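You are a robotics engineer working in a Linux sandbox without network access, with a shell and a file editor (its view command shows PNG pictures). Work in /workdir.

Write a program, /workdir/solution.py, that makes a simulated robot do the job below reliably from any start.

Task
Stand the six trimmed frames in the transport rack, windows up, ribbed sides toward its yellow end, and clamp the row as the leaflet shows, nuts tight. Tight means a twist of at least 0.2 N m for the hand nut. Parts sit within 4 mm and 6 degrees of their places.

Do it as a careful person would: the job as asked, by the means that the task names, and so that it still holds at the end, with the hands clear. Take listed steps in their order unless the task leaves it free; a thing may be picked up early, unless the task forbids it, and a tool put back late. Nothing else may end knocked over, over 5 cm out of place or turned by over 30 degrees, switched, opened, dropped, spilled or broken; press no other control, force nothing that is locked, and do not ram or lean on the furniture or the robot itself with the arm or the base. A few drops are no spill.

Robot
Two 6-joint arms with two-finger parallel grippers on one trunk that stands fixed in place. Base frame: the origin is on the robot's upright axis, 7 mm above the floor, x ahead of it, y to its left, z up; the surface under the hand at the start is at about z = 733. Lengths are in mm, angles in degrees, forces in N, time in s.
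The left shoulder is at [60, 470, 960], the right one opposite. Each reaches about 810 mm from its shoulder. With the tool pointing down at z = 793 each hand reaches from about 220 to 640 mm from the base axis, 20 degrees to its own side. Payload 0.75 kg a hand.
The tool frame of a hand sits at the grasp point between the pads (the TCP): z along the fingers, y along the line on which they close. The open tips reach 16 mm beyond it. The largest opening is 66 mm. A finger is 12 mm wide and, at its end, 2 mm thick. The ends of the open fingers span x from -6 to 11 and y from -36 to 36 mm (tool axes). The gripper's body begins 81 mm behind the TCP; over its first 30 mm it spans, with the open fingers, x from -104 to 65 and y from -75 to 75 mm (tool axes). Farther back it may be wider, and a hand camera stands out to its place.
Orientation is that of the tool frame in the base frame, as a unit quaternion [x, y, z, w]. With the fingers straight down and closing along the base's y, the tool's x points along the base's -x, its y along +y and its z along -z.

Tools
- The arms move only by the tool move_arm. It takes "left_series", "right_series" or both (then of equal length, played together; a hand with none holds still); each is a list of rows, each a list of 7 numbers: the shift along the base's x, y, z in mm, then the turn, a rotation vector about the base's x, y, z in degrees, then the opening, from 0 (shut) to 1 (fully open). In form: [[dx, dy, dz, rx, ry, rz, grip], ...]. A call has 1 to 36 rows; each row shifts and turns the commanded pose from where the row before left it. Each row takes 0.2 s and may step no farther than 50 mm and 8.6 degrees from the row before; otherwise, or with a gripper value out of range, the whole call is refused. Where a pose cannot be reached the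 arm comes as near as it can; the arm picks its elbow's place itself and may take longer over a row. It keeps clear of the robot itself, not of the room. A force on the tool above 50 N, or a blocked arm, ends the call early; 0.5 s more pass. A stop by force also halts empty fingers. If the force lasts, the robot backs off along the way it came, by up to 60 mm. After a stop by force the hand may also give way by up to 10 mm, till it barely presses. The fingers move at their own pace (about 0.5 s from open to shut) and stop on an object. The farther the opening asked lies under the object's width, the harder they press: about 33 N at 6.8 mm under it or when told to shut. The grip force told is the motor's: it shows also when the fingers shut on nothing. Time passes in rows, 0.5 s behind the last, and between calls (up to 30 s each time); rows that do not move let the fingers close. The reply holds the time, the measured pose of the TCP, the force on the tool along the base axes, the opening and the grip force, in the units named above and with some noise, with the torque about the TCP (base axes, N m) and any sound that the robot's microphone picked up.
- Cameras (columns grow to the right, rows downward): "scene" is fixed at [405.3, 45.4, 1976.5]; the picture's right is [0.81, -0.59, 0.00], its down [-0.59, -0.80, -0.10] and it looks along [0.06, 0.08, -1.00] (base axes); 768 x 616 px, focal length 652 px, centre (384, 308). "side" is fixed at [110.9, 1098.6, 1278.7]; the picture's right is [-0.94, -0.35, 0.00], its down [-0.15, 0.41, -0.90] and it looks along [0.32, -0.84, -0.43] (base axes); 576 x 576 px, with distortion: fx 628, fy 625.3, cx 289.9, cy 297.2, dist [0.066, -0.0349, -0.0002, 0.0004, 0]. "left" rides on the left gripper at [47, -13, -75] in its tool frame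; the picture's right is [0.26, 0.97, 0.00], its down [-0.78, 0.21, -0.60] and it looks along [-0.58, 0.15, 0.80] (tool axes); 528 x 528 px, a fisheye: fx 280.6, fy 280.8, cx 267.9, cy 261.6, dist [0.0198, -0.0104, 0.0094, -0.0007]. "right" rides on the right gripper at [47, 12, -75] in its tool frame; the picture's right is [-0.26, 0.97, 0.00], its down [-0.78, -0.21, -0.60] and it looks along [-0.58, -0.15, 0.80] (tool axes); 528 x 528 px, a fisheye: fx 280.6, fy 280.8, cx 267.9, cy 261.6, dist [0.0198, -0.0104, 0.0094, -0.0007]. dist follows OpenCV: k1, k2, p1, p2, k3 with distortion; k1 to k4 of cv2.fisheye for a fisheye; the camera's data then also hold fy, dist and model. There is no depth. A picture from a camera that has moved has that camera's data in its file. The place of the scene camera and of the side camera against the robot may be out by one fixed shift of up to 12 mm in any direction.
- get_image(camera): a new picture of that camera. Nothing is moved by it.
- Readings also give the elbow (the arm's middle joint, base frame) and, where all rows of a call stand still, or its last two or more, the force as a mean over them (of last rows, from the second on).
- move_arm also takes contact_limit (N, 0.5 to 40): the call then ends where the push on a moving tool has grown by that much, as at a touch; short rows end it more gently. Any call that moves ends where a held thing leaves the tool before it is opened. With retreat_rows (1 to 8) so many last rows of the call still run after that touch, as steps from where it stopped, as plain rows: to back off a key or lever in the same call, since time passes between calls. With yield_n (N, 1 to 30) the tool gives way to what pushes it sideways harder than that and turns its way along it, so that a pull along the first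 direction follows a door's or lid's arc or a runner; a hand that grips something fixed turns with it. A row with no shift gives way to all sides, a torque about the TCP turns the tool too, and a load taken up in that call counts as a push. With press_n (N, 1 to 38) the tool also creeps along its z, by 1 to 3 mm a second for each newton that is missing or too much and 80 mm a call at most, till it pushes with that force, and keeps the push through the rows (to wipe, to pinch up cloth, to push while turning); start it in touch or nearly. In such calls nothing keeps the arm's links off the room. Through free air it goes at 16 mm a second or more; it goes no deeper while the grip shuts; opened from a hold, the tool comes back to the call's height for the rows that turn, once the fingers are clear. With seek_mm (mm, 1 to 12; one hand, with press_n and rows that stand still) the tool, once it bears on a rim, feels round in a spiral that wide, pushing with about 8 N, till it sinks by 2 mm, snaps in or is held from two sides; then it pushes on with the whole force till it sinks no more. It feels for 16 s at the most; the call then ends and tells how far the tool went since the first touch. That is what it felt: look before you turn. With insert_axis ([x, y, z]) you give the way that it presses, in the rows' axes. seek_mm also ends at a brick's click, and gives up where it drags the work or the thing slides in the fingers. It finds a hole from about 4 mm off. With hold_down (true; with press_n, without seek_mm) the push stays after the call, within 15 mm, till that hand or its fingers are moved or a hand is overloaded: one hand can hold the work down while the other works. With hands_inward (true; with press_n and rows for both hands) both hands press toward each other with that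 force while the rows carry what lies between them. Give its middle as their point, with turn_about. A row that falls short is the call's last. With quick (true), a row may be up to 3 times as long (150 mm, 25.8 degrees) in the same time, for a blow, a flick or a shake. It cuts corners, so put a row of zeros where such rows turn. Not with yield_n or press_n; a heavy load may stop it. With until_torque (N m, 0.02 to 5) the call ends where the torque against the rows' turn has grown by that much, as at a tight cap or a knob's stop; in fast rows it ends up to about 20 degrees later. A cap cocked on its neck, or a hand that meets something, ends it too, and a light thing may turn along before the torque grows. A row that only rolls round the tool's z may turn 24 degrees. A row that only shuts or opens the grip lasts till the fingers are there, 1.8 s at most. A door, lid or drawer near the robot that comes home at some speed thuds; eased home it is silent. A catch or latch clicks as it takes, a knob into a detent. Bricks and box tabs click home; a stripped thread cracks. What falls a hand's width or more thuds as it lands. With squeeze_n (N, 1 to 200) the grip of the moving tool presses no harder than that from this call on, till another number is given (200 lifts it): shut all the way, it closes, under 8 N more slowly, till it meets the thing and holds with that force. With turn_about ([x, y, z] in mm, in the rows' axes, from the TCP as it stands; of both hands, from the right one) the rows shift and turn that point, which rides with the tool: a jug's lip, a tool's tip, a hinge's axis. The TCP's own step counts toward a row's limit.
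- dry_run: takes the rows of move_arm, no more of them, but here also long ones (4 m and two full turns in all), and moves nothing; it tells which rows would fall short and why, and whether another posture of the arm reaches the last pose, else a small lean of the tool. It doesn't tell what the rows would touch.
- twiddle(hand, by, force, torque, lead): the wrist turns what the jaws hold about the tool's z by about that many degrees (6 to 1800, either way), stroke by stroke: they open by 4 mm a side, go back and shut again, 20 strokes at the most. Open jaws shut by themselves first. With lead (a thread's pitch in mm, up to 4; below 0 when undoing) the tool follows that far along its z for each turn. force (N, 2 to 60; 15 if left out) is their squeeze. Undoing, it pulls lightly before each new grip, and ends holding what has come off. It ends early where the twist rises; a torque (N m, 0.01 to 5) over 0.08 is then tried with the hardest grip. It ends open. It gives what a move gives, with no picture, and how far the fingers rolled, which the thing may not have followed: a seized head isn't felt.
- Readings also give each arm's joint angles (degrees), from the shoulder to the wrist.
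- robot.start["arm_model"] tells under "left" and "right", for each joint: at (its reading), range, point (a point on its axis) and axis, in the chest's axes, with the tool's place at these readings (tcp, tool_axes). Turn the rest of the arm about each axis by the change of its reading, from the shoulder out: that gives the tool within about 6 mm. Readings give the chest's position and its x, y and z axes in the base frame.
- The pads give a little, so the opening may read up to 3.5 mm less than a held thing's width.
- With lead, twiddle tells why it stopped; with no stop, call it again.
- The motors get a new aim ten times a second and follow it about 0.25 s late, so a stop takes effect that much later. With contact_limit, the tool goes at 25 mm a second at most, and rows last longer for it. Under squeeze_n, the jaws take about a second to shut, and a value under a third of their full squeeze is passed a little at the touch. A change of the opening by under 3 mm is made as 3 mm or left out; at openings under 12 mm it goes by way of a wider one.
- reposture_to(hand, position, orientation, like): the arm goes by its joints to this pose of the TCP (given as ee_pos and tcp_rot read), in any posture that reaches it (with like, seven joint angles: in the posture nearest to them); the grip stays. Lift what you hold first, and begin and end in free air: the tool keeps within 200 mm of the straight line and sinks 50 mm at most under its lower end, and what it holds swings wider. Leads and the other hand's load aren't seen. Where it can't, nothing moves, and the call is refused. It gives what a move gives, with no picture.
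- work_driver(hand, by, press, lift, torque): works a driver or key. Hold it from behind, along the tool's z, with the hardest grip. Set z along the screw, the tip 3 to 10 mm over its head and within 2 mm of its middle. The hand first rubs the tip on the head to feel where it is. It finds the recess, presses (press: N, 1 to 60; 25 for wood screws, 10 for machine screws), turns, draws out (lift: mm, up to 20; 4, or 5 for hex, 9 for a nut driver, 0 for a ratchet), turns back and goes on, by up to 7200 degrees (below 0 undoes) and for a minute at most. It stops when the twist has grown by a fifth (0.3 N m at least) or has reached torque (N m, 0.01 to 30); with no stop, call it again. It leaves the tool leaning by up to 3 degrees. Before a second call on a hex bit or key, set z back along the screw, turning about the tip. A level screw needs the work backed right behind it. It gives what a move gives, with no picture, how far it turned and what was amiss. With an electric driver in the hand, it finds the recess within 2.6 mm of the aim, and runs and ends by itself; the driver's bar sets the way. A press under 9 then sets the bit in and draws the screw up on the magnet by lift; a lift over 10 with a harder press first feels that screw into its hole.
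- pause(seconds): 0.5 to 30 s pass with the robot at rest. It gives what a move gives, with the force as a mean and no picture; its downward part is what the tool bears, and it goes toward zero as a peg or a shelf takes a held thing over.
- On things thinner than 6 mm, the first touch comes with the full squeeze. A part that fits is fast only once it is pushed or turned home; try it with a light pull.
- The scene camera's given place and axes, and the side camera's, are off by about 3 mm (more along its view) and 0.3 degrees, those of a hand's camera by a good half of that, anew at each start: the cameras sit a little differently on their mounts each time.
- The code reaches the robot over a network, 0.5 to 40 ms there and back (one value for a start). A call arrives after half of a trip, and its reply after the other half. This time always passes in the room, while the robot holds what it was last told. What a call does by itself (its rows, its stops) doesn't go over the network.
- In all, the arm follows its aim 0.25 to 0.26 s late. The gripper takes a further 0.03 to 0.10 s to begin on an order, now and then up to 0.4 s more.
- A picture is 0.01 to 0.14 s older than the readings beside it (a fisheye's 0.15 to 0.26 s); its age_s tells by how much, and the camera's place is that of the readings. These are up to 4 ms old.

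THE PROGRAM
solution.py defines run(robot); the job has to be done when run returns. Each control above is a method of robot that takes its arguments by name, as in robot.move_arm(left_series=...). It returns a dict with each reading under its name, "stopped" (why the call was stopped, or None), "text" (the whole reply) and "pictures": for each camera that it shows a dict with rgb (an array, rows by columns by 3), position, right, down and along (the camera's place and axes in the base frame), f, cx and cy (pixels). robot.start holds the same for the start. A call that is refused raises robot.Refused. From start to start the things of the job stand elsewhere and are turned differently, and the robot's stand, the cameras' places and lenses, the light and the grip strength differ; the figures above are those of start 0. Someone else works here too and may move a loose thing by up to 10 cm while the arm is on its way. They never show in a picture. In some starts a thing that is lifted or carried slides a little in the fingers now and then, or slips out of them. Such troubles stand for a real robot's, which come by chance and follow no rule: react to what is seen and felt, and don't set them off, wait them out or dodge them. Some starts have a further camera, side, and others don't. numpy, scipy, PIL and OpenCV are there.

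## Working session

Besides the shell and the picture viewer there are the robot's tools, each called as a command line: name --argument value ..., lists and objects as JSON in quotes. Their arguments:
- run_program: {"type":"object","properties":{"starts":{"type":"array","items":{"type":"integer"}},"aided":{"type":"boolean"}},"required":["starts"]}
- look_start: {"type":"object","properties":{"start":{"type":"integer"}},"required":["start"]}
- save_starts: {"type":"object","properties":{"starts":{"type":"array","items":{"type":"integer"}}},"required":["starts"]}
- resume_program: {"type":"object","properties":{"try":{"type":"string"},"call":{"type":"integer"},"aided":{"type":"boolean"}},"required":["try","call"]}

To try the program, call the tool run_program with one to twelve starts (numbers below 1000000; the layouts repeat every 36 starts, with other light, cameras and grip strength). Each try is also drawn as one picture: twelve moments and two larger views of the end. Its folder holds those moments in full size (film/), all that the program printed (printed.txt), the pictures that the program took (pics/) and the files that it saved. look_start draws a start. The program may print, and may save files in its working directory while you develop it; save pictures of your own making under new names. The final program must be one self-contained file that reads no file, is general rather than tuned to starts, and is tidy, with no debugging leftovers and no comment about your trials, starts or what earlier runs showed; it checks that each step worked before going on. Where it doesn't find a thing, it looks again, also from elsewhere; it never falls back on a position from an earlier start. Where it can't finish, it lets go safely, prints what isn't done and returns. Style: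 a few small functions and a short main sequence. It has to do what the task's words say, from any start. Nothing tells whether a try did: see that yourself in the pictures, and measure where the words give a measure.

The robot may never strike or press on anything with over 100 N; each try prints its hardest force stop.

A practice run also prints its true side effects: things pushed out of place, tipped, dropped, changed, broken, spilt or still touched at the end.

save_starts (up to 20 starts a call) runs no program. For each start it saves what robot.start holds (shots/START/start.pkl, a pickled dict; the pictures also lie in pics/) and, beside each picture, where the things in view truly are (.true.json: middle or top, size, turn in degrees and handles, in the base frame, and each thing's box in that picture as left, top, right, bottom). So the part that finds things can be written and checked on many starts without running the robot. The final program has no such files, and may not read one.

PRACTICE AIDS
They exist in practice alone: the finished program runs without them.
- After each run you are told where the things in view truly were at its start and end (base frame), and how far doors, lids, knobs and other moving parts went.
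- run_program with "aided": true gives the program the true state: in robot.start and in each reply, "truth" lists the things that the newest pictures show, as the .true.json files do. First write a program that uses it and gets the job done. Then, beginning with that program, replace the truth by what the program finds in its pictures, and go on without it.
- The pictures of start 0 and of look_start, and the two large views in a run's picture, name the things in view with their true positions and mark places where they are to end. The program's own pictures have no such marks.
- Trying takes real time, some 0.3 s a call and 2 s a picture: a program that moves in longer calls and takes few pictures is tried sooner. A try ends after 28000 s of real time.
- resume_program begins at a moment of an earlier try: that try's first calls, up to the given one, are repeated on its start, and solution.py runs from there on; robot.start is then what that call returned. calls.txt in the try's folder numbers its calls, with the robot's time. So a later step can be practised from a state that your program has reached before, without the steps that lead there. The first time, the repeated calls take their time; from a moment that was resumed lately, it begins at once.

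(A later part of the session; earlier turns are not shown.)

```bash
cd /workdir && cat src/8_skills.py
```

```text
# ---------------------------------------------------------------- taking and putting

IN_HAND, IN_RACK = [1, 1, 1, 1.5, 2.5, 1.5], [1, 1, 1, .5, .5, .5]


def go(arm, tool):
    if not arm.other.held:
        travel(arm.other, AWAY)
    travel(arm, arm.ik(tool))


def open_around(arm, thing, tool):
    """Open so that the fingers have most room there, on their inner and their outer sides."""
    def room(spare):
        return min(spare / 2, 1 + space.distances(apply(tool, np.vstack(fingers(arm.width + spare))) + 8 * Z).min())

    space = Space(arm, thing)
    arm.grip(arm.width + max(range(SPARE, 21, 2), key=room), gently=True)


def let_go(arm, M, carrier, sigma):
    """Open and back off. A standing frame may hang on a finger; so the hand dips before it opens wide."""
    thing, arm.held, tool = arm.held, None, arm.tool
    thing.put(M, carrier, sigma)
    if thing.kind == "frame" and M[2, 1] > .9 and abs(tool[2, 1]) < .5 and carrier is not arm.other:
        arm.grip(arm.width + 4)
        depth = next((d for d in (8, 6) if Space(arm).clearance(arm.ik(raised(tool, -d))) > -2), 4)
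        settle(arm, raised(tool, -depth), 1.7)
        open_around(arm, thing, raised(tool, -depth))
        glide(arm, tool)
    open_around(arm, thing, tool)
    glide(arm, tool @ BACK_OFF)
    arm.learn()


def approach(thing, hold):
    open_around(hold.arm, thing, thing.pose @ hold.grasp)
    go(hold.arm, thing.pose @ hold.grasp @ BACK_OFF)
    return glance(hold.arm, thing)


def seize(thing, hold):
    arm, arm.width = hold.arm, hold.width
    if not approach(thing, hold):
        confirm(thing)
        approach(thing, hold)
    settle(arm, thing.pose @ hold.grasp @ pose(-30 * Z), 1.5)
    settle(arm, thing.pose @ hold.grasp, 1.2)
    arm.grip(0)
    if not arm.gripping:
        raise Trouble(f"the fingers missed a {thing.kind}")
    arm.held = thing


def take(thing, hold):
    """Grip a thing and lift it, or take it over from the other hand."""
    arm = hold.arm
    seize(thing, hold)
    if arm.other.held:
        let_go(arm.other, thing.pose, arm, IN_HAND)
    else:
        thing.put(thing.pose, arm, IN_HAND)
        glide(arm, raised(arm.tool, 45), 8)
        arm.learn()
    check_load(arm)


def expect_fallen(arm):
    """Expect a thing that has left the fingers on whatever lies beneath."""
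    thing, space = arm.held, Space(arm)
    falling = raised(thing.pose, -np.arange(0, 900, 3)[:, None])
    M = next((M for M in falling if space.distances(apply(M, thing.shape.points)).min() < 0), thing.pose)
    thing.put(M, arm.world, leeway(M))


def hold_of(arm):
    return Hold(0, arm, arm.grasp, arm.width, slack=3)


def lowest_points(arm, M):
    """The corners that the held thing stands on at M, in the tool's frame."""
    corners = arm.held.shape.corners
    return apply(inv(arm.grasp), corners[np.argsort(apply(M, corners)[:, 2])[:4]])


def is_near(thing, M):
    return norm(apply(thing.pose - M, thing.shape.corners), axis=1).max() < 14


def carry(arm, M):
    """Bring the held thing to a pose, making up for how it shifts in the fingers; returns whether it got there."""
    for _ in range(3):
        if Space(arm, other=AWAY).admits(arm.ik(M @ arm.grasp)):
            go(arm, M @ arm.grasp)
            check_load(arm)
            if is_near(arm.held, M):
                return True
    return False


def set_down(arm, M):
    """Put the held thing on the table at M; returns whether the arm could bring it there."""
    local = inv(arm.world.table) @ M
    if not carry(arm, raised(M, 30)):
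        return False
    M = arm.world.table @ local
    if not settle(arm, raised(M, 7) @ arm.grasp, 1.5, lowest_points(arm, M)):
        glide(arm, raised(M, 30) @ arm.grasp)
        return False
    glide(arm, raised(M, -3) @ arm.grasp, 4)
    let_go(arm, M, arm.world, 1.5 * ON_TABLE)
    return True


def put_aside(arm):
    swaps = exchanges(arm.held, [hold_of(arm)], any_holds(arm.held), ways=[False])
    if not swaps or not set_down(arm, swaps[0].pose):
        raise Trouble(f"there is no place to put a {arm.held.kind} down")


def takes_of(thing):
    """The holds to pick a thing up in; after setbacks also tight ones, if there are no others."""
    poses, crowding = (thing.pose, raised(thing.pose, 45)), min(4 * thing.world.setbacks, 10)
    return holds_at(thing, *poses) or holds_at(thing, *poses, crowding=crowding)


def examine(thing):
    """Take a close look at a loose thing."""
    world, shots = thing.world, pictures_of(thing)
    world.things.remove(thing)
    *_, M = max((try_out(shots, thing.kind, M) for M in lookalikes(thing)), key=first)
    world.things.append(thing)
    thing.put(M, world, leeway(M))
    if spot(shots, thing, DOUBTS) < .5:
        confirm(thing)


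def rake(frame):
    """Draw a frame that lies out of reach nearer, with the shut fingertips in its window."""
    arm = min(frame.world.arms, key=lambda arm: norm(arm.shoulder - place_of(frame.pose)))
    tips = apply(frame.pose, RNG.uniform((-60, 20, 0), (60, 50, 0), (8000, 3))) - 3 * Z
    hands = pose(spin=RNG.normal(size=tips.shape) * (40, 40, 0)) @ turn(Z, RNG.uniform(0, 360, len(tips)))
    hands, way = hands @ pose(16 * Z, 180 * Y), unit((arm.shoulder - tips) * (1, 1, 0))
    pulls = np.stack([pose(tips) @ hands, pose(tips + 100 * way, 20 * np.cross(way, Z)) @ hands], 1)
    arm.grip(0)
    pulls, space = pulls[in_reach(arm.ik(pulls)).all(1)][:200], Space(arm)
    for start, end in sorted(pulls, key=lambda pull: -space.clearance(arm.ik(pull[0])))[:1]:
        go(arm, raised(start, 40))
        for tool in raised(start, -8), raised(end, -8), raised(end, 40):
            glide(arm, tool, 8)


def clear_behind_rack(world):
    """Fetch small parts from behind the rack before the frames bar the way to them."""
    for thing in world.all("nut"):
        if not thing.seat and in_shadow(world, thing.pose, 90) and takes_of(thing):
            examine(thing)
            for hold in sorted(takes_of(thing).values(), key=first)[:1]:
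                take(thing, hold)
                put_aside(hold.arm)


# ---------------------------------------------------------------- filling the rack

Seat = collections.namedtuple("Seat", "kind local depth play slants", defaults=[pose()[None]])
UPRIGHT, BAR_Z, PITCH, FIRST_TURN, TIGHT = turn(Z, 90) @ turn(X, 90), 171, 1.25, 45, .3
SEATS = [*[Seat("frame", pose((x, 0, 88)) @ UPRIGHT, 12, 2.2) for x in range(-105, 106, 42)],
         *[Seat("pad", pose((s * 138.3, 0, 58)), 10, 1.5, pose(-42 * Z, s * np.outer([8, 5], Y)) @ pose(44 * Z))
           for s in (-1, 1)],
         *[Seat("tube", pose((x, 0, 91)), 177, .8) for x in (-STUD_X, STUD_X)],
         Seat("bar", pose(BAR_Z * Z), 21, 1, turn(X, sorted(range(-21, 22, 3), key=abs))),
         *[Seat("nut", pose((x, 0, STUD_TOP + 5)), 3, .8) for x in (-STUD_X, STUD_X)]]
RING = turn(Z, [0, 180, 60, 240, 120, 300])[:, :3, 0]
NUDGES = np.vstack([0 * RING[:2], RING, 0 * RING[:2], 2 * RING])


def leaves_of(thing, seat, only=None):
    """The holds in which the thing can go into its seat; it goes in at more of a slant only if the arms need that."""
    leaves = {}
    for slant, penalty in zip(seat.slants, gap(seat.slants[0], seat.slants)[1] / 3):
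        if all(hold.cost > penalty + 2 for hold in leaves.values()):
            M = thing.world.rack.pose @ seat.local @ slant
            last = M @ turn(Z, -FIRST_TURN * (seat.kind == "nut"))
            for key, hold in holds_at(thing, M, raised(M, seat.depth + 10), last, only=only).items():
                hold = hold._replace(cost=hold.cost + penalty, slant=slant)
                leaves[key] = min(leaves.get(key, hold), hold, key=first)
    return leaves


def choose(world, seat):
    """A loose thing for the seat, the hold to pick it up in, and the holds in which it can go in."""
    rack = world.rack.pose
    loose = [thing for thing in world.all(seat.kind) if not thing.seat]
    loose.sort(key=lambda thing: ((inv(rack) @ thing.pose)[0, 3] > STUD_X, gap(thing.pose, rack @ seat.local)[0]))
    for thing in loose:
        examine(thing)
        takes, leaves = takes_of(thing), leaves_of(thing, seat)
        if takes and leaves:
            easiest = min(takes.values(), key=first)
            plans = [(hold.cost + leaves[key].cost, hold) for key, hold in takes.items() if key in leaves]
            plans.append((99, easiest))
            if min(plans, key=first)[0] > easiest.cost + min(leaves.values(), key=first).cost + 3:
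                plans += exchanges(thing, takes.values(), leaves.values())
            return thing, min(plans, key=first)[1], leaves.values()
        if leaves and thing.kind == "frame" and abs(thing.pose[2, 2]) > .9:
            rake(thing)
            break
    raise Trouble(f"no {seat.kind} can be taken to its place as it lies")


def fetch(world, seat):
    """Get a thing into a hand that can seat it; returns the hold in which it goes in."""
    thing, hold, leaves = choose(world, seat)
    take(thing, hold)
    for attempt in range(6):
        hold = hold_of(thing.carrier)
        plans = list(leaves_of(thing, seat, only=hold).values())
        if not plans or plans[0].cost > min(leaves, key=first).cost + 3 + 2 * attempt:
            plans += next_exchanges(thing, hold, leaves)
        if not plans:
            break
        plan = min(plans, key=first)
        if isinstance(plan, Hold):
            return plan
        if (carry if plan.in_air else set_down)(hold.arm, plan.pose):
            take(thing, plan.new)
    raise Trouble(f"no hand gets a hold that lets a {seat.kind} go in")


def lower(arm, M, goal):
    """Bring the held thing down to this height over M, if it follows; returns its height."""
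    glide(arm, raised(M, goal) @ arm.grasp, 4)
    return (arm.held.pose - M)[2, 3]


def rub(arm, M):
    """Work the held thing to and fro across M."""
    ways = np.array([X, -X, 0 * X, Y, -Y, 0 * X]) @ arm.world.rack.pose[:3, :3].T
    size = 2.2 + norm(lowest_points(arm, M).mean(0)) / 35
    follow({arm: arm.ik(pose(size * ways) @ M @ arm.grasp)}, 7)


def poke(arm, M, depth):
    """Feel the held thing down onto M; returns how far above M it stays."""
    if not settle(arm, raised(M, depth + 4) @ arm.grasp, .5, lowest_points(arm, M)):
        return depth + 4
    for goal in [goal for goal in (depth - 8, depth - 16, *range(depth - 24, 0, -25)) if goal > 0] + [-5]:
        if goal < depth - 30:
            travel(arm.other, AWAY)
        height = lower(arm, M, goal)
        if height > max(goal + 4.5, .5 if arm.held.kind == "nut" else 3):
            rub(arm, raised(M, height - 2.5))
            height = lower(arm, M, goal)
        if height > goal + 4.5:
            break
    return height


def thread_takes(arm):
    """Give the nut a first turn and a light pull: on its thread it holds the hand down or the rack comes along."""
    world = arm.world
    glide(arm, raised(arm.held.pose, -5) @ pose(spin=-FIRST_TURN * arm.held.pose[2, :3]) @ arm.grasp, 30)
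    glance(arm.other, world.rack)
    M, at_rest = arm.held.pose, fitting_edges([world.last_shot[arm.other]], world.all("bar")).sum()
    rises = any(lower(arm, M, height) > 5 for height in (4, 10))
    if rises and fitting_edges([Shot(world, arm.other)], world.all("bar")).sum() >= .7 * at_rest:
        return False
    lower(arm, M, 0)
    return True


def hover(arm, local):
    """Hold the thing in this pose over the rack, and take a close look at both."""
    thing, rack = arm.held, arm.world.rack
    for attempt in range(4):
        if not is_near(thing, rack.pose @ local):
            go(arm, rack.pose @ local @ arm.grasp)
        elif attempt:
            return
        confirm(rack, thing, point=apply(arm.tool, lowest_points(arm, rack.pose @ local)).mean(0))


def insert(arm, seat, local):
    """Feel the held thing into this pose in the rack."""
    thing, rack = arm.held, arm.world.rack
    for nudge in pose(seat.play * NUDGES):
        hover(arm, raised(local, seat.depth + 10))
        if poke(arm, rack.pose @ nudge @ local, seat.depth) < 4 and (thing.kind != "nut" or thread_takes(arm)):
            return
        glide(arm, raised(rack.pose @ nudge @ local, seat.depth + 10) @ arm.grasp, 8)
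    raise Trouble(f"a {thing.kind} does not go in")


def is_in(thing, seat, above=4, lean=5):
    """Whether the thing is believed to be in the seat, or at most so far above it and leaning."""
    local = inv(thing.world.rack.pose) @ thing.pose @ SYMMETRIES[thing.kind]
    M = local[gap(local, seat.local)[1].argmin()]
    (x, y, z), spin = place_of(M - seat.local), spin_of(M @ inv(seat.local))
    return np.hypot(x, y) < (10 if thing.kind == "tube" else 4) and z < above and norm(spin * (1, 1, .3)) < lean


def sits(thing, seat):
    confirm(thing.world.rack, thing)
    return is_in(thing, seat)


def put_in(world, seat):
    """A pad goes in leaning, to keep the hand off the frames; the fingertips stand it up as they leave."""
    _, arm, grasp, *_, slant = fetch(world, seat)
    thing, rack, way_round = arm.held, world.rack, grasp @ inv(arm.grasp)
    insert(arm, seat, seat.local @ slant @ way_round)
    if seat.kind == "pad":
        arm.grip(arm.width + SPARE, gently=True)
        glide(arm, pose(-rack.pose[:3, :3] @ place_of(slant)) @ arm.tool @ pose(-9 * Z))
    let_go(arm, rack.pose @ seat.local @ way_round, rack, IN_RACK)
    return thing


def fill(world, seat):
    thing = next((thing for thing in world.all(seat.kind) if is_in(thing, seat)), None) or put_in(world, seat)
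    thing.put(thing.pose, world.rack, IN_RACK)
    if not any(sits(thing, seat) for _ in range(3)):
        raise Trouble(f"a {seat.kind} does not sit in its place")
    thing.seat, world.setbacks = seat, 0


def is_upset(frame):
    try:
        confirm(frame.world.rack, frame)
    except Trouble:
        return True
    M = frame.world.rack.pose @ frame.seat.local
    return (frame.pose - M)[2, 3] > 4 or gap(frame.pose, M)[1] > 7


def inspect_row(world):
    """Look whether a later step has tipped a frame or lifted it onto the walls of its slot."""
    for frame in world.all("frame"):
        if frame.seat and all(is_upset(frame) for _ in range(3)):
            frame.seat = None
            raise Trouble("a frame has come out of its place")


# ---------------------------------------------------------------- clamping

def slide_rack(world, way):
    """Slide the rack over the table with a hand on each tube."""
    rack, tubes = world.rack, sorted(world.all("tube"), key=lambda tube: -tube.pose[1, 3])
    choices = [[hold for hold in holds_at(tube, tube.pose, pose(way) @ tube.pose).values() if hold.arm is arm]
               for arm, tube in zip(world.arms, tubes)]
    if all(choices):
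        for tube, holds in zip(tubes, choices):
            seize(tube, min(holds, key=lambda hold: hold.cost + (tube.pose @ hold.grasp)[2, 3] / 80))
        follow({arm: arm.ik(line(arm.tool, pose(way) @ arm.tool, 8)) for arm in world.arms}, 6)
        rack.local = pose(way) @ rack.local
        for arm in world.arms:
            let_go(arm, arm.held.pose, rack, IN_RACK)
        rack.doubt(5, 1.5)
        confirm(rack)


def draw_rack_near(world, seat, tilt):
    """Pull the rack in until a hand so tilted is over the seat with a bent elbow, as far as loose things leave room."""
    tools = raised(world.rack.pose @ seat.local, 30) @ SYMMETRIES[seat.kind] @ turn(Y, 180 - tilt) @ pose(-9 * Z)
    loose, pull = [thing for thing in world.things[1:] if not thing.seat], 0
    while max(arm.ik(pose(-pull * X) @ tools)[:, 2].max() for arm in world.arms) < 46:
        points = apply(pose(-(pull + 5) * X) @ world.rack.pose, world.rack.shape.points)
        if pull > 100 or min(thing.shape.distance(apply(inv(thing.pose), points)).min() for thing in loose) < 20:
            break
        pull += 5
    if pull > 10:
        slide_rack(world, -pull * X)


def return_rack(world):
    """Push the rack back toward where it stood, as far as the hands reach."""
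    for short in (8, 16, 24):
        way = (world.rack_home - place_of(world.rack.pose)) * (1, 1, 0)
        if norm(way) > 35:
            slide_rack(world, way - short * unit(way))


def longest_stroke(arm, nut):
    """Tool poses, around the nut's middle and 8 degrees apart, of the longest clockwise turn that the arm can make."""
    space, best = Space(arm, nut, AWAY), []
    top = place_of(nut.world.rack.pose @ nut.seat.local)
    for grasp in GRASPS["nut"][0]:
        ring, stroke = pose(2 * Z) @ turn(Z, -np.arange(0, 720, 8)) @ grasp, []
        low, high = (arm.ik(pose(top + height * Z) @ ring) for height in (-9, 16))
        usable = in_reach(low) & in_reach(high) & (abs(low - np.roll(low, 1, 0)).max(1) < 25) & (low[:, 2] > 40)
        for tool, q, fine in zip(ring, low, usable) if usable.sum() > 2 * len(best) else ():
            stroke = stroke + [tool] if fine and space.clearance(q, 46) > 1 else []
            best = max(best, stroke, key=len)
    return np.array(best)


def come_to_nut(arm, nut, tool):
    arm.width = 30
    arm.grip(46)
    go(arm, pose(place_of(nut.pose) + 16 * Z) @ tool)


def turn_nut(arm, nut, stroke, home, opening, friction):
    """One stroke in short steps, which keeps the rack from wandering and ends where the nut is tight.
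    Returns the twists, less the arm's friction."""
    nut.world.rack.doubt(1.5, .5)
    if not glance(arm, nut):
        glide(arm, raised(arm.tool, 20))
        confirm(nut.world.rack, nut)
        come_to_nut(arm, nut, stroke[0])
    centre, twists = place_of(nut.pose) + 10 * Z * bool(opening), []
    sinking = np.outer(np.arange(len(stroke)), Z) * PITCH / 45
    homeward = np.linspace(0, np.clip(home - centre, -8, 8) * (.5, .5, 0), len(stroke))
    path = arm.ik(pose(centre + homeward - sinking) @ stroke)
    settle(arm, pose(centre) @ stroke[0], 1.2)
    arm.grip(opening)
    for *step, idle in zip(path[1::2], path[2::2], friction):
        if opening or arm.gripping and sum(twists[-2:]) < 2 * TIGHT:
            with contextlib.suppress(Trouble):
                follow({arm: step}, 40)
            twists.append(arm.torque[2] - idle)
            nut.local = pose(-sinking[2] * (arm.gripping and twists[-1] < TIGHT)) @ nut.local
    arm.grip(46)
    follow({arm: arm.ik(pose(centre + homeward[2 * len(twists)] + 6 * Z) @ stroke[:2 * len(twists) + 1:3][::-1])}, 100)
    arm.learn()
    return twists


def tighten(nut):
    """Turn a nut down until a fresh stroke meets its twist at once; an idle stroke tells the arm's friction."""
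    rack = nut.world.rack
    stroke, arm = max(((longest_stroke(arm, nut), arm) for arm in nut.world.arms), key=lambda way: len(way[0]))
    if len(stroke) < 7:
        raise Trouble("no hand can turn a nut")
    nut.put(rack.pose @ pose((nut.seat.local[0, 3], 0, (inv(rack.pose) @ nut.pose)[2, 3])), rack, [.1, .1, 1, 0, 0, 0])
    come_to_nut(arm, nut, stroke[0])
    home = place_of(nut.pose)
    friction = turn_nut(arm, nut, stroke, home, 46, np.zeros(len(stroke)))
    for _ in range(200 // len(friction) + 3):
        twists = turn_nut(arm, nut, stroke, home, 0, friction)
        if len(twists) <= 4 and sum(twists[-2:]) >= 2 * TIGHT and (inv(rack.pose) @ nut.pose)[2, 3] < BAR_Z + 20:
            glide(arm, raised(arm.tool, 20))
            return
    raise Trouble("a nut does not come tight")
```

```bash
cd /workdir && cat src/9_main.py src/3_arm.py
```

```text
# ---------------------------------------------------------------- the job

SHRUG = np.array([0, -1.7, 0, 0, 1.7, 0])


def look_around(world):
    shots = survey(world)
    if any(thing.seat for thing in world.things):
        spot(nearest(shots, world.rack.pose)[:3], world.rack, [(2, 1), (10, 4), (30, 10), (60, 20)])
    else:
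        get_bearings(world, shots)
    refit(world, shots)
    find_things(world, shots, STOCK, empty_seats(world)[:1])
    refit(world, shots)
    for kind, (count, _) in STOCK.items():
        if len(world.all(kind)) < count:
            raise Trouble(f"a {kind} is not to be seen")


def unload(arm):
    """Put down what the hand still holds, unless it is well into a seat."""
    thing = arm.held
    if thing and not thing.seat and arm.gripping:
        spot(pictures_of(thing), thing, DOUBTS)
        if not any(is_in(thing, seat, max(4, seat.depth - 5)) for seat in SEATS if seat.kind == thing.kind):
            if Space(arm).clearance(arm.q) < 5:
                follow({arm: [arm.q + SHRUG]}, 12)
            put_aside(arm)


def sink(arm):
    """Lower what cannot be put aside onto whatever lies beneath."""
    if arm.held and arm.gripping:
        space, way = Space(arm), arm.ik(raised(arm.tool, -np.arange(0, 600, 4)[:, None]))
        follow({arm: [arm.q, *itertools.takewhile(lambda q: in_reach(q, 6) and space.clearance(q) > 0, way)]}, 12)


def release(arm):
    if arm.held and not arm.held.seat:
        expect_fallen(arm)
    arm.held = None
    arm.grip(max(arm.jaws, arm.width + SPARE))
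    if Space(arm).clearance(arm.q) < 10:
        glide(arm, arm.tool @ BACK_OFF)


def withdraw(arm):
    """Empty the hand and fold the arm away."""
    for step in unload, unload, unload, sink, release, lambda arm: travel(arm, AWAY):
        with contextlib.suppress(Trouble):
            step(arm)


def empty_seats(world):
    return [seat for seat in SEATS if all(thing.seat is not seat for thing in world.things)]


def assemble(world):
    for kind, seats in itertools.groupby(empty_seats(world), key=first):
        if kind in ("frame", "pad", "bar"):
            inspect_row(world)
        for seat in seats:
            if kind == "frame":
                clear_behind_rack(world)
            if kind in ("bar", "nut"):
                draw_rack_near(world, seat, 45 if kind == "bar" else 35)
            fill(world, seat)
    for nut in (world.all("nut") * 2)[:3]:
        tighten(nut)
    return_rack(world)


def run(robot):
    world = World(robot)
    for arm in world.arms:
        arm.resync()
    for _ in range(10):
        try:
            look_around(world)
            assemble(world)
            print("The row is clamped.")
            return
        except (Trouble, robot.Refused) as trouble:
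            print("Trouble:", trouble)
            world.setbacks += 1
        finally:
            for arm in sorted(world.arms, key=lambda arm: bool(arm.held)):
                withdraw(arm)
    print("Not done:", *[f"a {seat.kind} is not in place," for seat in empty_seats(world)], "the nuts are not tight.")
# ---------------------------------------------------------------- arms

ELBOW, FOREARM, HAND = np.array([59.55, 0, 300]), 300, 199.7
JOINT_LOW, JOINT_HIGH = np.array([-100, -70, 29, -162, 16, -163]), np.array([110, 68.5, 160, 162, 118, 163])
LEVERS = np.array([10, 10, 7, 5, 5, 3])
MOUNTS = {"left": pose((46.18, -13.83, -74.85), (-31.16, -23.94, 72.45)),
          "right": pose((46.74, 12.96, -75.0), (-25.66, -33.36, 100.8))}


def wedge(front, back, step):
    """Points on a block that tapers between two rectangles (x0, x1, y0, y1, z)."""
    u, v, w = skin(np.array([*back[0:3:2], back[4]]), np.array([*back[1:4:2], front[4]]), step).T
    x0, x1, y0, y1, z = np.outer(front, 1 - w) + np.outer(back, w)
    return np.c_[x0 + u * (x1 - x0), y0 + v * (y1 - y0), z]


FINGER = [wedge((-6, 6, 0, 2, 16), (-13, 13, 1, 11, -8), 5),
          wedge((-13, 13, 1, 11, -8), (-28, 28, 5, 28, -46), 10),
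          wedge((-29, 29, 5, 29, -48), (-26, 26, 6, 27, -72), 14)]
PALM = [wedge((-21, 21, -75, 75, -73), (-21, 21, -75, 75, -102), 15),
        wedge((-30, 30, -26, 26, -102), (-25, 25, -30, 30, -220), 20),
        wedge((-104, -30, -23, 23, -99), (-114, -30, -23, 23, -150), 16)]
CAMERA = wedge((-13, 13, -13, 13, -1), (-13, 13, -13, 13, -26), 14)
LIMBS = [wedge((-25, 25, -30, 30, 60), (-25, 90, -35, 35, 325), 40),
         wedge((-22, 22, -30, 30, 0), (-22, 22, -30, 30, 300), 24)]


def fingers(opening):
    return [(part + Y * opening / 2) * (1, side, 1) for part in FINGER for side in (-1, 1)]


class Arm:
    """Kinematics and motion. Joint angles are true ones unless they are called read."""

    def __init__(self, world, name):
        self.world, self.name, self.side = world, name, -1 if name == "left" else 1
        self.shoulder, self.mount = np.array([60, -470 * self.side, 960]), MOUNTS[name]
        self.joint_error = self.depends_on = world.unknowns([.7, .7, .7, 2.5, 2.5, 2.5])
        self.mount_error = world.unknowns([2, 2, 2.5, .2, .2, .2])
        self.lag, self.heading, self.jaws, self.held, self.width = np.zeros(6), np.zeros(6), 66, None, 0
        self.note(world.robot.start)
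        self.command, self.wanted = self.fk(self.read), self.read

    def links(self, q):
        q1, q2, q3, q4, q5, q6 = np.moveaxis(q, -1, 0)
        upper = pose(self.shoulder) @ turn(Z, self.side * q1) @ turn(Y, q2)
        fore = upper @ pose(ELBOW) @ turn(Y, q3) @ turn(Z, self.side * q4)
        return upper, fore, fore @ pose(FOREARM * Z) @ turn(Y, q5) @ turn(Z, self.side * q6) @ pose(HAND * Z)

    def fk(self, q):
        return self.links(q)[2]

    def ik(self, M):
        x, y, z = np.moveaxis(place_of(M) - HAND * M[..., :3, 2] - self.shoulder, -1, 0)
        upper, crank = norm(ELBOW), np.arctan2(ELBOW[0], ELBOW[2])
        bend = np.arccos(np.clip((x * x + y * y + z * z - upper ** 2 - FOREARM ** 2) / (2 * upper * FOREARM), -1, .992))
        lean = np.arctan2(np.hypot(x, y), z) - np.arctan2(FOREARM * np.sin(bend), upper + FOREARM * np.cos(bend))
        W = turn(Y, -np.degrees(lean + bend)) @ turn(Z, -np.degrees(np.arctan2(y, x))) @ M
        angles = (np.arctan2(y, x), lean - crank, bend + crank, np.arctan2(W[..., 1, 2], W[..., 0, 2]),
                  np.arccos(W[..., 2, 2].clip(-1, 1)), np.arctan2(W[..., 2, 1], -W[..., 2, 0]))
        return np.degrees(np.stack(angles, -1)) * [self.side, 1, 1, self.side, 1, self.side]

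    @property
    def offsets(self):
        return self.world.state[self.joint_error]

    @property
    def q(self):
        return self.read + self.offsets

    @property
    def tool(self):
        return self.fk(self.q)

    @property
    def grasp(self):
        return inv(self.held.pose) @ self.tool

    @property
    def gripping(self):
        return not self.jaws and self.width / 4 < self.opening < self.width + 5

    @property
    def other(self):
        return next(arm for arm in self.world.arms if arm is not self)

    def frame(self, state):
        return self.fk(self.read + state[..., self.joint_error])

    def blocks(self, q, opening):
        """The arm as convex clouds of points: fingers first, the upper arm last."""
        upper, fore, tool = self.links(q)
        hand = fingers(opening) + PALM + [apply(self.mount, CAMERA)]
        return [apply(tool, part) for part in hand] + [apply(fore, LIMBS[1]), apply(upper, LIMBS[0])]

    def note(self, reply):
        spin = Rotation.from_quat(reply[self.name + "_tcp_rot"]).as_rotvec(degrees=True)
        self.read = self.ik(pose(reply[self.name + "_ee_pos"], spin))
        self.opening, self.torque = reply[self.name + "_opening"], np.array(reply[self.name + "_ft_torque"])

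    def softness(self, read):
        """How far each joint sags under the arm's weight, and how far it trails by friction."""
        upper, fore, tool = self.links(read + np.vstack([np.zeros(6), np.eye(6)]) * .01)
        height = place_of(fore)[:, 2] / 300 + .65 * fore[:, 2, 2] + .167 * tool[:, 2, 2]
        load = (height[0] - height[1:]) / np.radians(.01)
        band = np.array([.16, .55 + .44 * abs(load[1]), .36, .14, .2, .15])
        return load * [0, 1.05, .6, 2.7, 1.2, 0] + self.lag, band

    def rows_to(self, read, heading, quick=False):
        """Rows that bring the joints to these angles when they come from this side."""
        sag, band = self.softness(read)
        aim = self.fk(read - sag + band * heading)
        step = np.r_[place_of(aim - self.command), spin_of(aim @ inv(self.command))]
        count = 1 + int(max(norm(step[:3]) / 48, norm(step[3:]) / 8.4) / (3 if quick else 1))
        step = np.r_[(step[:3] / count).round(1), (step[3:] / count).round(2)]
        origin = place_of(self.command)
        self.command = pose(origin + count * step[:3], count * step[3:]) @ pose(-origin) @ self.command
        self.wanted, self.heading = read, heading
        return [[*step.tolist(), self.jaws / 66]] * count

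    def still(self, count):
        return [[0, 0, 0, 0, 0, 0, self.jaws / 66]] * count

    def resync(self):
        """Make the commanded pose known, with the arm resting where it is."""
        read = self.read - self.softness(self.read)[0]
        self.command = self.fk(read)
        self.note(self.world.robot.reposture_to(
            hand=self.name, position=place_of(self.command).tolist(), like=np.insert(read, 2, 0).tolist(),
            orientation=Rotation.from_matrix(self.command[:3, :3]).as_quat().tolist()))
        self.wanted, self.heading = self.read, np.zeros(6)

    def learn(self):
        """In free air: take what the last move fell short by into account."""
        self.lag = np.clip(self.lag + .7 * (self.read - self.wanted) * abs(self.heading), -1.5, 1.5)
        self.wanted = self.read

    def grip(self, opening, gently=False):
        """Relax the joints, then move the fingers; gently, they open in the smallest steps that they can make."""
        if opening != self.jaws:
            rows, steps = self.rows_to(self.read, np.zeros(6)), max(1, int(gently * (opening - self.opening + .4) / 3))
            for jaws in np.linspace(self.opening, opening, steps + 1)[1:]:
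                self.jaws = float(jaws)
                rows += self.still(2)
            play({self: rows + self.still(1)})
            self.wanted = self.read


def in_reach(q, slack=0):
    """Whether the joints are within their ranges, with the wrist well out from the shoulder's upright axis."""
    lean, bend = np.radians(q[..., 1]), np.radians(q[..., 2])
    out = ELBOW[0] * np.cos(lean) + ELBOW[2] * np.sin(lean) + FOREARM * np.sin(lean + bend)
    return ((q > JOINT_LOW - slack) & (q < JOINT_HIGH + slack)).all(-1) & (out > 120 - 5 * slack)


def play(series, **options):
    """Play the rows of one arm, or of both together. A row that falls short ends the move, as a stop does."""
    world = next(iter(series)).world
    for start in range(0, max(map(len, series.values())), 36):
        batch = {arm.name + "_series": rows[start:start + 36] for arm, rows in series.items()}
        reply = world.robot.move_arm(**batch, **options)
        for arm in world.arms:
            arm.note(reply)
        if reply["stopped"] or "out of reach" in reply["text"]:
            nearly_there = all(abs(arm.read - arm.wanted).max() < 8 for arm in series)
            for arm in world.arms if reply["stopped"] else series:
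                arm.resync()
            if reply["stopped"] or not nearly_there:
                raise Trouble(reply["stopped"] or "an arm falls short of its goal")
            return


def follow(paths, pace, **options):
    """Take each arm through its joint angles at so many mm a row; slow moves take up the slack first."""
    series, quick = {arm: [] for arm in paths}, pace > 40
    for goals in zip(*paths.values()):
        starts = np.array([arm.wanted for arm in paths])
        ways = np.subtract(goals, [arm.offsets for arm in paths]) - starts
        headings, count = np.sign(ways) * (abs(ways) > .02), 1 + int(norm(ways * LEVERS, axis=1).max() / pace)
        slack = pace < 20 and (headings != [arm.heading for arm in paths]).any()
        for share in np.arange(0 if slack else 1, count + 1) / count:
            steps = [arm.rows_to(*aim, quick) for arm, *aim in zip(paths, starts + share * ways, headings)]
            for arm, rows in zip(paths, steps):
                series[arm] += rows + arm.still(max(map(len, steps)) - len(rows))
    play({arm: rows + arm.still(1) for arm, rows in series.items()}, quick=quick, **options)


def glide(arm, tool, pace=12):
    """Move the tool straight to a pose."""
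    start = arm.fk(arm.wanted + arm.offsets)
    path = arm.ik(line(start, tool, 1 + int(np.dot(gap(start, tool), (1, 2)) / max(10, pace / 2))))
    if not in_reach(path, slack=6).all():
        raise Trouble(f"the {arm.name} arm does not reach that far")
    follow({arm: path}, pace)


def settle(arm, tool, within, points=np.zeros((1, 3))):
    """Creep up to a pose until these points of the tool's frame are so near to it; returns whether the way was free."""
    lag = arm.lag
    for attempt in range(8):
        glide(arm, tool)
        arm.learn()
        miss = norm(apply(arm.tool - tool, points) * (1, 1, .5), axis=1).max()
        if miss < within + .1 * attempt:
            return True
    if miss > 2.5:
        arm.lag = lag
    return miss < 2.5
```

```bash
cd /workdir && cat src/1_geo.py src/2_shapes.py src/7_grasps.py
```

```text
"""Stands six frames in the transport rack and clamps the row with pads, tubes, bar and nuts.

One Kalman filter fits edge models of the things to the pictures; it also calibrates the arms.
Grasps, stopovers and paths are searched against the same models. Units: mm and degrees.
"""
import collections
import contextlib
import copy
import itertools
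import operator

import cv2
import numpy as np
from numpy.linalg import inv, norm
from scipy.spatial import Delaunay, cKDTree
from scipy.spatial.transform import Rotation

X, Y, Z = np.eye(3)
RNG = np.random.default_rng(0)
first = operator.itemgetter(0)


class Trouble(Exception):
    """A step did not work."""


# ---------------------------------------------------------------- poses (4 x 4, also in stacks)

def pose(place=(0, 0, 0), spin=(0, 0, 0)):
    place, spin = np.broadcast_arrays(place, np.radians(spin))
    M = np.zeros(place.shape[:-1] + (4, 4))
    M[..., :3, :3] = Rotation.from_rotvec(spin.reshape(-1, 3).copy()).as_matrix().reshape(spin.shape + (3,))
    M[..., :3, 3], M[..., 3, 3] = place, 1
    return M


def turn(axis, angle):
    return pose(spin=np.multiply.outer(angle, axis))


def place_of(M):
    return M[..., :3, 3]


def spin_of(M):
    return Rotation.from_matrix(M[..., :3, :3]).as_rotvec(degrees=True)


def apply(M, points):
    return points @ np.swapaxes(M[..., :3, :3], -1, -2) + M[..., None, :3, 3]


def unit(v):
    return v / (norm(v, axis=-1, keepdims=True) + 1e-12)


def gap(A, B):
    """Distance and angle between two poses."""
    return norm(place_of(A - B), axis=-1), norm(spin_of(inv(A) @ B), axis=-1)


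def line(A, B, count):
    """Poses on the straight way from A to B, without A."""
    D, share = inv(A) @ B, np.linspace(0, 1, count + 1)[1:, None]
    return A @ pose(share * place_of(D), share * spin_of(D))


def grid(*axes):
    return np.stack(np.meshgrid(*axes, indexing="ij"), -1).reshape(-1, len(axes))


# ---------------------------------------------------------------- shapes of the things

WALL, TABLE, BLACK, WHITE, GREY, YELLOW, RED, BLUE, WOOD, STEEL = range(10)
COLOURS = np.array([(190, 190, 190), (45, 100, 90), (13, 17, 16), (190, 190, 190), (100, 100, 98),
                    (170, 130, 30), (140, 50, 45), (40, 62, 105), (115, 83, 55), (150, 150, 150)], float)


def box(paint, x, y, z):
    """A part with these ranges; a single number is a half width."""
    return paint, False, *np.transpose([(-r, r) if np.isscalar(r) else sorted(r) for r in (x, y, z)])


def rod(paint, radius, z, x=0):
    return paint, True, *box(paint, (x - radius, x + radius), radius, z)[2:]


def mirrored(part, axis=X):
    paint, is_rod, low, high = part
    return [part, (paint, is_rod, np.where(axis, -high, low), np.where(axis, -low, high))]


def skin(low, high, step):
    """Points on the faces of the unit cube, about a step apart on a box of this size."""
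    cube = grid(*[np.linspace(0, 1, 2 + int(abs(size) / step)) for size in high - low])
    return cube[(abs(cube - .5) > .499).any(1)]


class Shape:
    """Painted boxes and upright cylinders."""

    def __init__(self, *parts):
        self.parts = parts
        self.paint, self.rods, low, high = map(np.array, zip(*parts))
        self.mid, self.half = (low + high) / 2, (high - low) / 2
        self.low, self.high = low.min(0), high.max(0)
        self.corners, self.points = grid(*zip(self.low, self.high)), self.surface(9)

    def surface(self, step):
        points = []
        for mid, half, is_rod in zip(self.mid, self.half, self.rods):
            cube = 2 * skin(-half, half, step) - 1
            if is_rod:
                cube[:, :2] /= np.maximum(1, norm(cube[:, :2], axis=1))[:, None]
            points.append(mid + half * cube)
        return np.vstack(points)

    def distance(self, points):
        """Signed distance of each point; beyond 45 mm only a lower bound."""
        result = norm(points - np.clip(points, self.low, self.high), axis=1)
        near = result < 45
        offset = abs(points[near, None] - self.mid)
        excess = offset - self.half
        excess[:, self.rods, 0] = norm(offset[:, self.rods, :2], axis=2) - self.half[self.rods, 0]
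        excess[:, self.rods, 1] = -99
        result[near] = (norm(np.maximum(excess, 0), axis=2) + np.minimum(excess.max(2), 0)).min(1)
        return result

    def hit(self, eye, rays):
        """Depth and paint where rays from the eye first meet the shape."""
        depth, paint = np.full(len(rays), np.inf), np.zeros(len(rays), int)
        a, b = (self.low - eye) / (rays + 1e-12), (self.high - eye) / (rays + 1e-12)
        some = np.minimum(a, b).max(1) < np.maximum(a, b).min(1)
        rays = rays[some] + 1e-12
        centre, reach = (self.mid - eye) / rays[:, None], self.half / abs(rays[:, None])
        to_axis, flat = (self.mid - eye)[self.rods, :2], (rays[:, :2] ** 2).sum(1, keepdims=True)
        nearest = rays[:, :2] @ to_axis.T / flat
        chord = nearest ** 2 - ((to_axis ** 2).sum(1) - self.half[self.rods, 0] ** 2) / flat
        centre[:, self.rods, :2], reach[:, self.rods, :2] = nearest[..., None], np.sqrt(chord.clip(0))[..., None]
        enter, leave = (centre - reach).max(2), (centre + reach).min(2)
        enter[(enter >= leave) | (enter < 0)] = np.inf
        depth[some], paint[some] = enter.min(1), self.paint[enter.argmin(1)]
        return depth, paint

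    def edges(self, eye, step):
        """Points and directions along the edges and outlines."""
        ends = []
        for mid, half, is_rod in zip(self.mid, self.half, self.rods):
            if is_rod:
                x, y = (eye - mid)[:2]
                graze = np.arctan2(y, x) + np.array([-1, 1]) * np.arccos(min(1, half[0] / np.hypot(x, y)))
                pairs = [[(np.cos(a), np.sin(a), z) for z in (-1, 1)] for a in graze]
                pairs += [[(np.cos(a + d), np.sin(a + d), z) for d in (0, .01)]
                          for a in np.arange(0, 6.28, min(.5, step / half[0])) for z in (-1, 1)]
            else:
                pairs = [[np.roll((t, u, v), k) for t in (-1, 1)]
                         for k in range(3) if half[k] > step / 2 for u in (-1, 1) for v in (-1, 1)]
            ends += list(mid + half * np.reshape(pairs, (-1, 2, 3)))
        start, end = np.swapaxes(ends, 0, 1)
        count = np.maximum(1, norm(end - start, axis=1) // step).astype(int)
        share = np.concatenate([(np.arange(n) + .5) / n for n in count])
        start, way = np.repeat(start, count, 0), np.repeat(end - start, count, 0)
        return start + way * share[:, None], unit(way)


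FLOOR, WALLS, STUD_X, STUD_TOP = 12.5, 24, 168, 190
SHAPES = {
    "rack": Shape(box(GREY, (-185, 154), 98, (0, FLOOR)), box(YELLOW, (154, 185), 98, (0, FLOOR)),
                  box(YELLOW, (149.5, 153), 91, (FLOOR, WALLS)), box(GREY, (-153, -149.5), 91, (FLOOR, WALLS)),
                  *mirrored(box(GREY, 153, (91, 94.5), (FLOOR, WALLS)), Y),
                  *[box(GREY, (x - 1.5, x + 1.5), 91, (FLOOR, WALLS)) for x in range(-126, 127, 42)],
                  *mirrored(rod(STEEL, 4, (FLOOR, STUD_TOP), STUD_X))),
    "frame": Shape(box(BLACK, 88, (-75, -73.2), 18), box(BLACK, 88, (-73.2, 11.8), (-18, 5.6)),
                   box(BLACK, 75, (11.8, 13.2), (-18, -10)), box(BLACK, 77, (60.2, 74.5), (-17.6, -1.8)),
                   box(BLACK, (-102, -88), (53, 65.5), (-13, 7)), box(BLACK, (-102, -88), (53, 59), (7, 13)),
                   box(BLACK, (-95, -88), (-60, -45), (-13, 1)),
                   *[box(BLACK, (x - 2.5, x + 2.5), (65, 70), (-1.8, 5.5)) for x in (-60, 50)],
                   *mirrored(box(BLACK, (75, 88), (11.8, 61), (-18, 5.8))),
                   *mirrored(box(BLACK, (77, 88), (61, 74.8), (-18, 5.8))),
                   *mirrored(box(BLACK, (77.5, 88), (73, 74.8), (5.8, 14.8))),
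                   *mirrored(box(BLACK, (86, 88), (40, 73), (5.8, 14.8))),
                   *mirrored(box(BLACK, (86, 88), (25, 40), (5.8, 17.7))),
                   *mirrored(box(BLACK, (86, 88), (-73.2, -57), (5.6, 17.7)))),
    "pad": Shape(box(WHITE, 10, 88, 45)),
    "squashed pad": Shape(box(WHITE, 5.5, 88, 45)),
    "tube": Shape(rod(BLUE, 9.8, 78)),
    "bar": Shape(box(WHITE, 185, 15, (7.6, 8)), box(TABLE, 185, 15, (-2, 7.5)), box(WHITE, 126, 12, (-8, -2)),
                 *mirrored(rod(BLACK, 4.7, (7.9, 8.02), STUD_X))),
    "nut": Shape(rod(RED, 14.7, (-3, 8)), rod(RED, 8.4, (-8, -3)), rod(BLACK, 4.2, 8.02)),
    "board": Shape(box(WOOD, 55, 35, (0, 10)), *mirrored(rod(STEEL, 4, (10, 40), 30))),
    "leaflet": Shape(box(WHITE, 210, 148, (-10, 0))),
    "table": Shape(box(TABLE, (120, 950), 800, (-40, 0))),
    "platform": Shape(box(BLACK, (-300, 182), 615, (700, 845)),
                      *mirrored(box(BLACK, (-10, 130), (400, 540), (845, 930)), Y)),
}


# ---------------------------------------------------------------- grasps and stopovers

def grasps(point, closing, approach, width, tilts, cost=0, leans=(0,)):
    """Tool poses in a thing's frame, tilted about the closing line, with their widths and costs."""
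    base = pose(point, spin_of(np.transpose([np.cross(closing, approach), closing, approach])))
    return [(base @ turn(X, lean) @ turn(Y, tilt) @ pose(-9 * Z, roll * Z), width,
             cost + (tilt / 70) ** 2 + abs(lean) / 12)
            for tilt, lean, roll in itertools.product(tilts, leans, (0, 180))]


def fitting(kind, *families):
    """Those grasps in which the open hand is clear of the thing itself."""
    body, distance = np.vstack(PALM + [apply(mount, CAMERA) for mount in MOUNTS.values()]), SHAPES[kind].distance
    good = [(M, width, cost) for M, width, cost in itertools.chain(*families) if distance(apply(M, body)).min() > 6
            and distance(apply(M, np.vstack(fingers(width + SPARE) + fingers(width + 2 * SPARE)))).min() > 1.5]
    return [np.array(column) for column in zip(*good)]


SWEEP = range(-60, 61, 10)
GRASPS = {
    "frame": fitting("frame", *[grasps((x, y, -10), Z, -Y, 16, SWEEP, abs(x) / 40 + (y - 62) / 10)
                                for x in (-35, 0, 25) for y in (57, 67)],
                     *[grasps((x, 68, -s * 3 - 10), Y, s * Z, 14.5, SWEEP, 1 + abs(x) / 60)
                       for x in (-35, 0, 25) for s in (-1, 1)],
                     *[grasps((x, 30, s * -6 - 6), X, s * Z, 13, SWEEP, 3) for x in (-81.5, 81.5) for s in (-1, 1)],
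                     grasps((0, 68, -5), Y, -Z, 19, range(-40, 41, 20), 3, (-20, -12, 12, 20)),
                     grasps((0, -74, 16), Y, -Z, 4, range(-30, 31, 15), 4, (-12, -6, 0, 6, 12))),
    "pad": fitting("pad", grasps((0, 0, 33), X, -Z, 18, SWEEP),
                   grasps((0, 80, 37), X, -unit(Y + Z), 18, range(-30, 31, 5)),
                   *[grasps((0, y, 37), X, -Z, 18, range(-12, 13, 4)) for y in (34, 40, 46, 52)]),
    "tube": fitting("tube", *[grasps(z * Z, Y, -Z, 20, range(0, 91, 10), (68 - z) / 100) for z in (68, 40, 0)]),
    "bar": fitting("bar", *[grasps((x, 0, 3), Y, -Z, 30, range(-45, 46, 5), x / 12) for x in (0, 9, 18)],
                   *[grasps((x, 0, 3 + lean / 3.5), Y, -Z, 30 + lean / 6, range(-20, 21, 10), 2, (-lean, lean))
                     for x in (0, 12) for lean in (7, 14, 20)]),
    "nut": fitting("nut", grasps(2.5 * Z, Y, -Z, 30, range(0, 71, 5))),
}
ROUND = turn(Z, np.arange(0, 360, 15))
SYMMETRIES = {"frame": pose()[None], "pad": pose(spin=180 * np.array([0 * X, X, Y, Z])), "bar": turn(Z, [0, 180]),
              "tube": np.vstack([ROUND, ROUND @ turn(X, 180)]), "nut": ROUND}


def strain(q, slack=0):
    """The cost of a set of postures that the arm has to glide between: a stretched arm is less exact."""
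    elbow = q[..., 2].clip(19)
    cost = 15 / (elbow - 18) + (36 / elbow) ** 12
    cost += (q[..., 1] / 66) ** 16 + (q[..., 3] / 200) ** 2 + (q[..., 5] / 190) ** 6
    return np.where(in_reach(q, slack) & (abs(q - q[0]).max(-1) < 100), cost, np.inf).max(0)


Hold = collections.namedtuple("Hold", "cost arm grasp width slack slant", defaults=[0, None])


def holds_at(thing, M, *also, only=None, crowding=0):
    """For each arm and kind of grasp, or only for a hold that it has, the best hold on the thing at M that also
    reaches the further poses. Its fingers may push the thing's neighbours aside by the crowding."""
    tools, widths, costs = (only.grasp[None], [only.width], [0]) if only else GRASPS[thing.kind]
    ways, holds, slack = SYMMETRIES[thing.kind] @ tools[:, None], {}, only.slack if only else 0
    needed = np.array([M @ ways @ BACK_OFF] + [place @ ways for place in (M, *also)])
    for arm in [only.arm] if only else thing.world.arms:
        space, whims = Space(arm, thing, AWAY), RNG.random(len(tools)) * thing.world.setbacks / 3
        for k, strains in enumerate(strain(arm.ik(needed), slack)):
            for way in np.argsort(strains)[:np.isfinite(strains).sum()]:
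                room = space.room(M @ ways[k, way], widths[k], slack + crowding)
                if room > 0:
                    hold = Hold(strains[way] + costs[k] / 2 + 4 / (room + 1) + whims[k], arm, ways[k, way], widths[k])
                    holds[arm, k] = min(holds.get((arm, k), hold), hold, key=first)
                if room > 3:
                    break
    return holds


def raised(M, height):
    return pose(height * Z) @ M


def in_shadow(world, M, start):
    """Whether a place is abreast of the rack, and so far beyond its middle or farther."""
    x, y, _ = np.moveaxis(place_of(inv(world.rack.pose) @ M), -1, 0)
    return (abs(x) < 240) & (y * np.sign(world.rack.pose[0, 1]) > start)


def over_table(thing, poses, margin):
    """Those poses that keep the thing so far inside the table's edges."""
    corners = thing.shape.corners + margin * np.sign(thing.shape.corners)
    return poses[(thing.world.area.find_simplex(apply(poses, corners)[..., :2]) >= 0).all(1)]


def stopovers(thing, count):
    """Poses in which the thing rests on free table."""
    poses = pose(RNG.uniform((200, -600, 0), (720, 650, 0), (count, 3)), np.outer(RNG.uniform(0, 360, count), Z))
    ways = RNG.choice([resting(thing.kind, tip * (thing.kind == "frame")) for tip in (0, 90)], count)
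    poses, space = over_table(thing, thing.world.table @ poses @ ways, 8), Space(thing.world.arms[0], thing)
    for point in thing.shape.surface(45):
        poses = poses[space.distances(apply(poses, point[None])[:, 0], table=False) > 22]
    return poses


def meeting_places(thing, count):
    """Poses in the air between the arms, well over the table."""
    poses = pose(RNG.uniform((300, -150, 200), (580, 150, 380), (count, 3)), RNG.normal(size=(count, 3)) * 10)
    ways = turn(Z, RNG.uniform(0, 360, count)) @ turn(X, RNG.uniform(0, 180 if thing.kind == "frame" else 360, count))
    return over_table(thing, thing.world.table @ poses @ ways, 30)


def draw_holds(thing, holds, poses):
    """Draw holds for these poses, cheap ones more often; of those that may work: which pose, cost, hold, tool pose."""
    arm, costs = holds[0].arm, np.array([hold.cost for hold in holds])
    which = np.repeat(np.arange(len(poses)), 1 + 6000 // (len(poses) + 10))
    drawn = RNG.choice(len(holds), len(which), p=np.exp(-costs) / np.exp(-costs).sum())
    ways_round = RNG.choice(SYMMETRIES[thing.kind], len(which))
    tools = poses[which] @ ways_round @ np.array([hold.grasp for hold in holds])[drawn]
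    cost = costs[drawn] + strain(arm.ik(np.array([tools, tools @ BACK_OFF, raised(tools, 45)])))
    some, space, room = np.flatnonzero(np.isfinite(cost)), Space(arm, thing), np.full(len(cost), 45.)
    for point in RNG.choice(np.vstack(PALM + fingers(40)[4:]), 60):
        room[some] = np.minimum(room[some], space.distances(apply(tools[some], point[None])[:, 0]))
        some = some[room[some] > 6]
    return which[some], cost[some] + 10 / room[some], [holds[k] for k in drawn[some]], tools[some]


Exchange = collections.namedtuple("Exchange", "cost old new pose in_air")


def exchanges_by(thing, takes, leaves, in_air):
    """Changes from one of these holds to one of those, in the air or by way of the table, the cheapest first."""
    poses = meeting_places(thing, 15000) if in_air else stopovers(thing, 15000)
    which, cost, olds, old_tools = draw_holds(thing, takes, poses)
    cost += 0 if in_air else 1.5 + in_shadow(thing.world, poses[which], -160)
    pairs, more, news, new_tools = draw_holds(thing, leaves, poses[which])
    apart = norm(place_of((old_tools[pairs] - new_tools) @ pose(-40 * Z)), axis=1)
    cost = cost[pairs] + more + in_air * (110 / (apart + 1)) ** 3
    for k in np.argsort(cost)[np.unique(np.int32(np.geomspace(1, len(cost) + 1.5, 300)))[:-1] - 1]:
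        (old, old_tool), (new, new_tool) = ends = (olds[pairs[k]], old_tools[pairs[k]]), (news[k], new_tools[k])
        rooms = (Space(hold.arm, thing, other.arm.ik(its_tool) if in_air else AWAY).room(tool, hold.width, hold.slack)
                 for (hold, tool), (other, its_tool) in (ends, ends[::-1]))
        if all(room > 10 * in_air for room in rooms):
            M = old_tool @ inv(old.grasp)
            if not in_air or Space(old.arm, thing).distances(apply(M, thing.shape.points)).min() > 25:
                yield Exchange(cost[k], old, new._replace(grasp=inv(M) @ new_tool), M, in_air)


def exchanges(thing, takes, leaves, count=1, ways=(False, True)):
    """So many exchanges of each sort, the cheapest first."""
    found = []
    for giver, taker, in_air in itertools.product(thing.world.arms, thing.world.arms, ways):
        old, new = [hold for hold in takes if hold.arm is giver], [hold for hold in leaves if hold.arm is taker]
        if old and new and not (in_air and (giver is taker or thing.kind in ("bar", "nut"))):
            found += itertools.islice(exchanges_by(thing, old, new, in_air), count)
    return sorted(found, key=first)


def any_holds(thing):
    return [Hold(cost / 4, arm, grasp, width)
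            for arm in thing.world.arms for grasp, width, cost in zip(*GRASPS[thing.kind])]


def next_exchanges(thing, hold, leaves):
    """The beginnings of the shortest chains of up to three exchanges that lead from a hold to one of those."""
    for _ in range(3):
        swaps = exchanges(thing, [hold], leaves) or exchanges(thing, [hold], leaves)
        if swaps:
            return swaps
        leaves = [swap.old._replace(cost=swap.cost) for swap in exchanges(thing, any_holds(thing), leaves, 30)]
    return []
```

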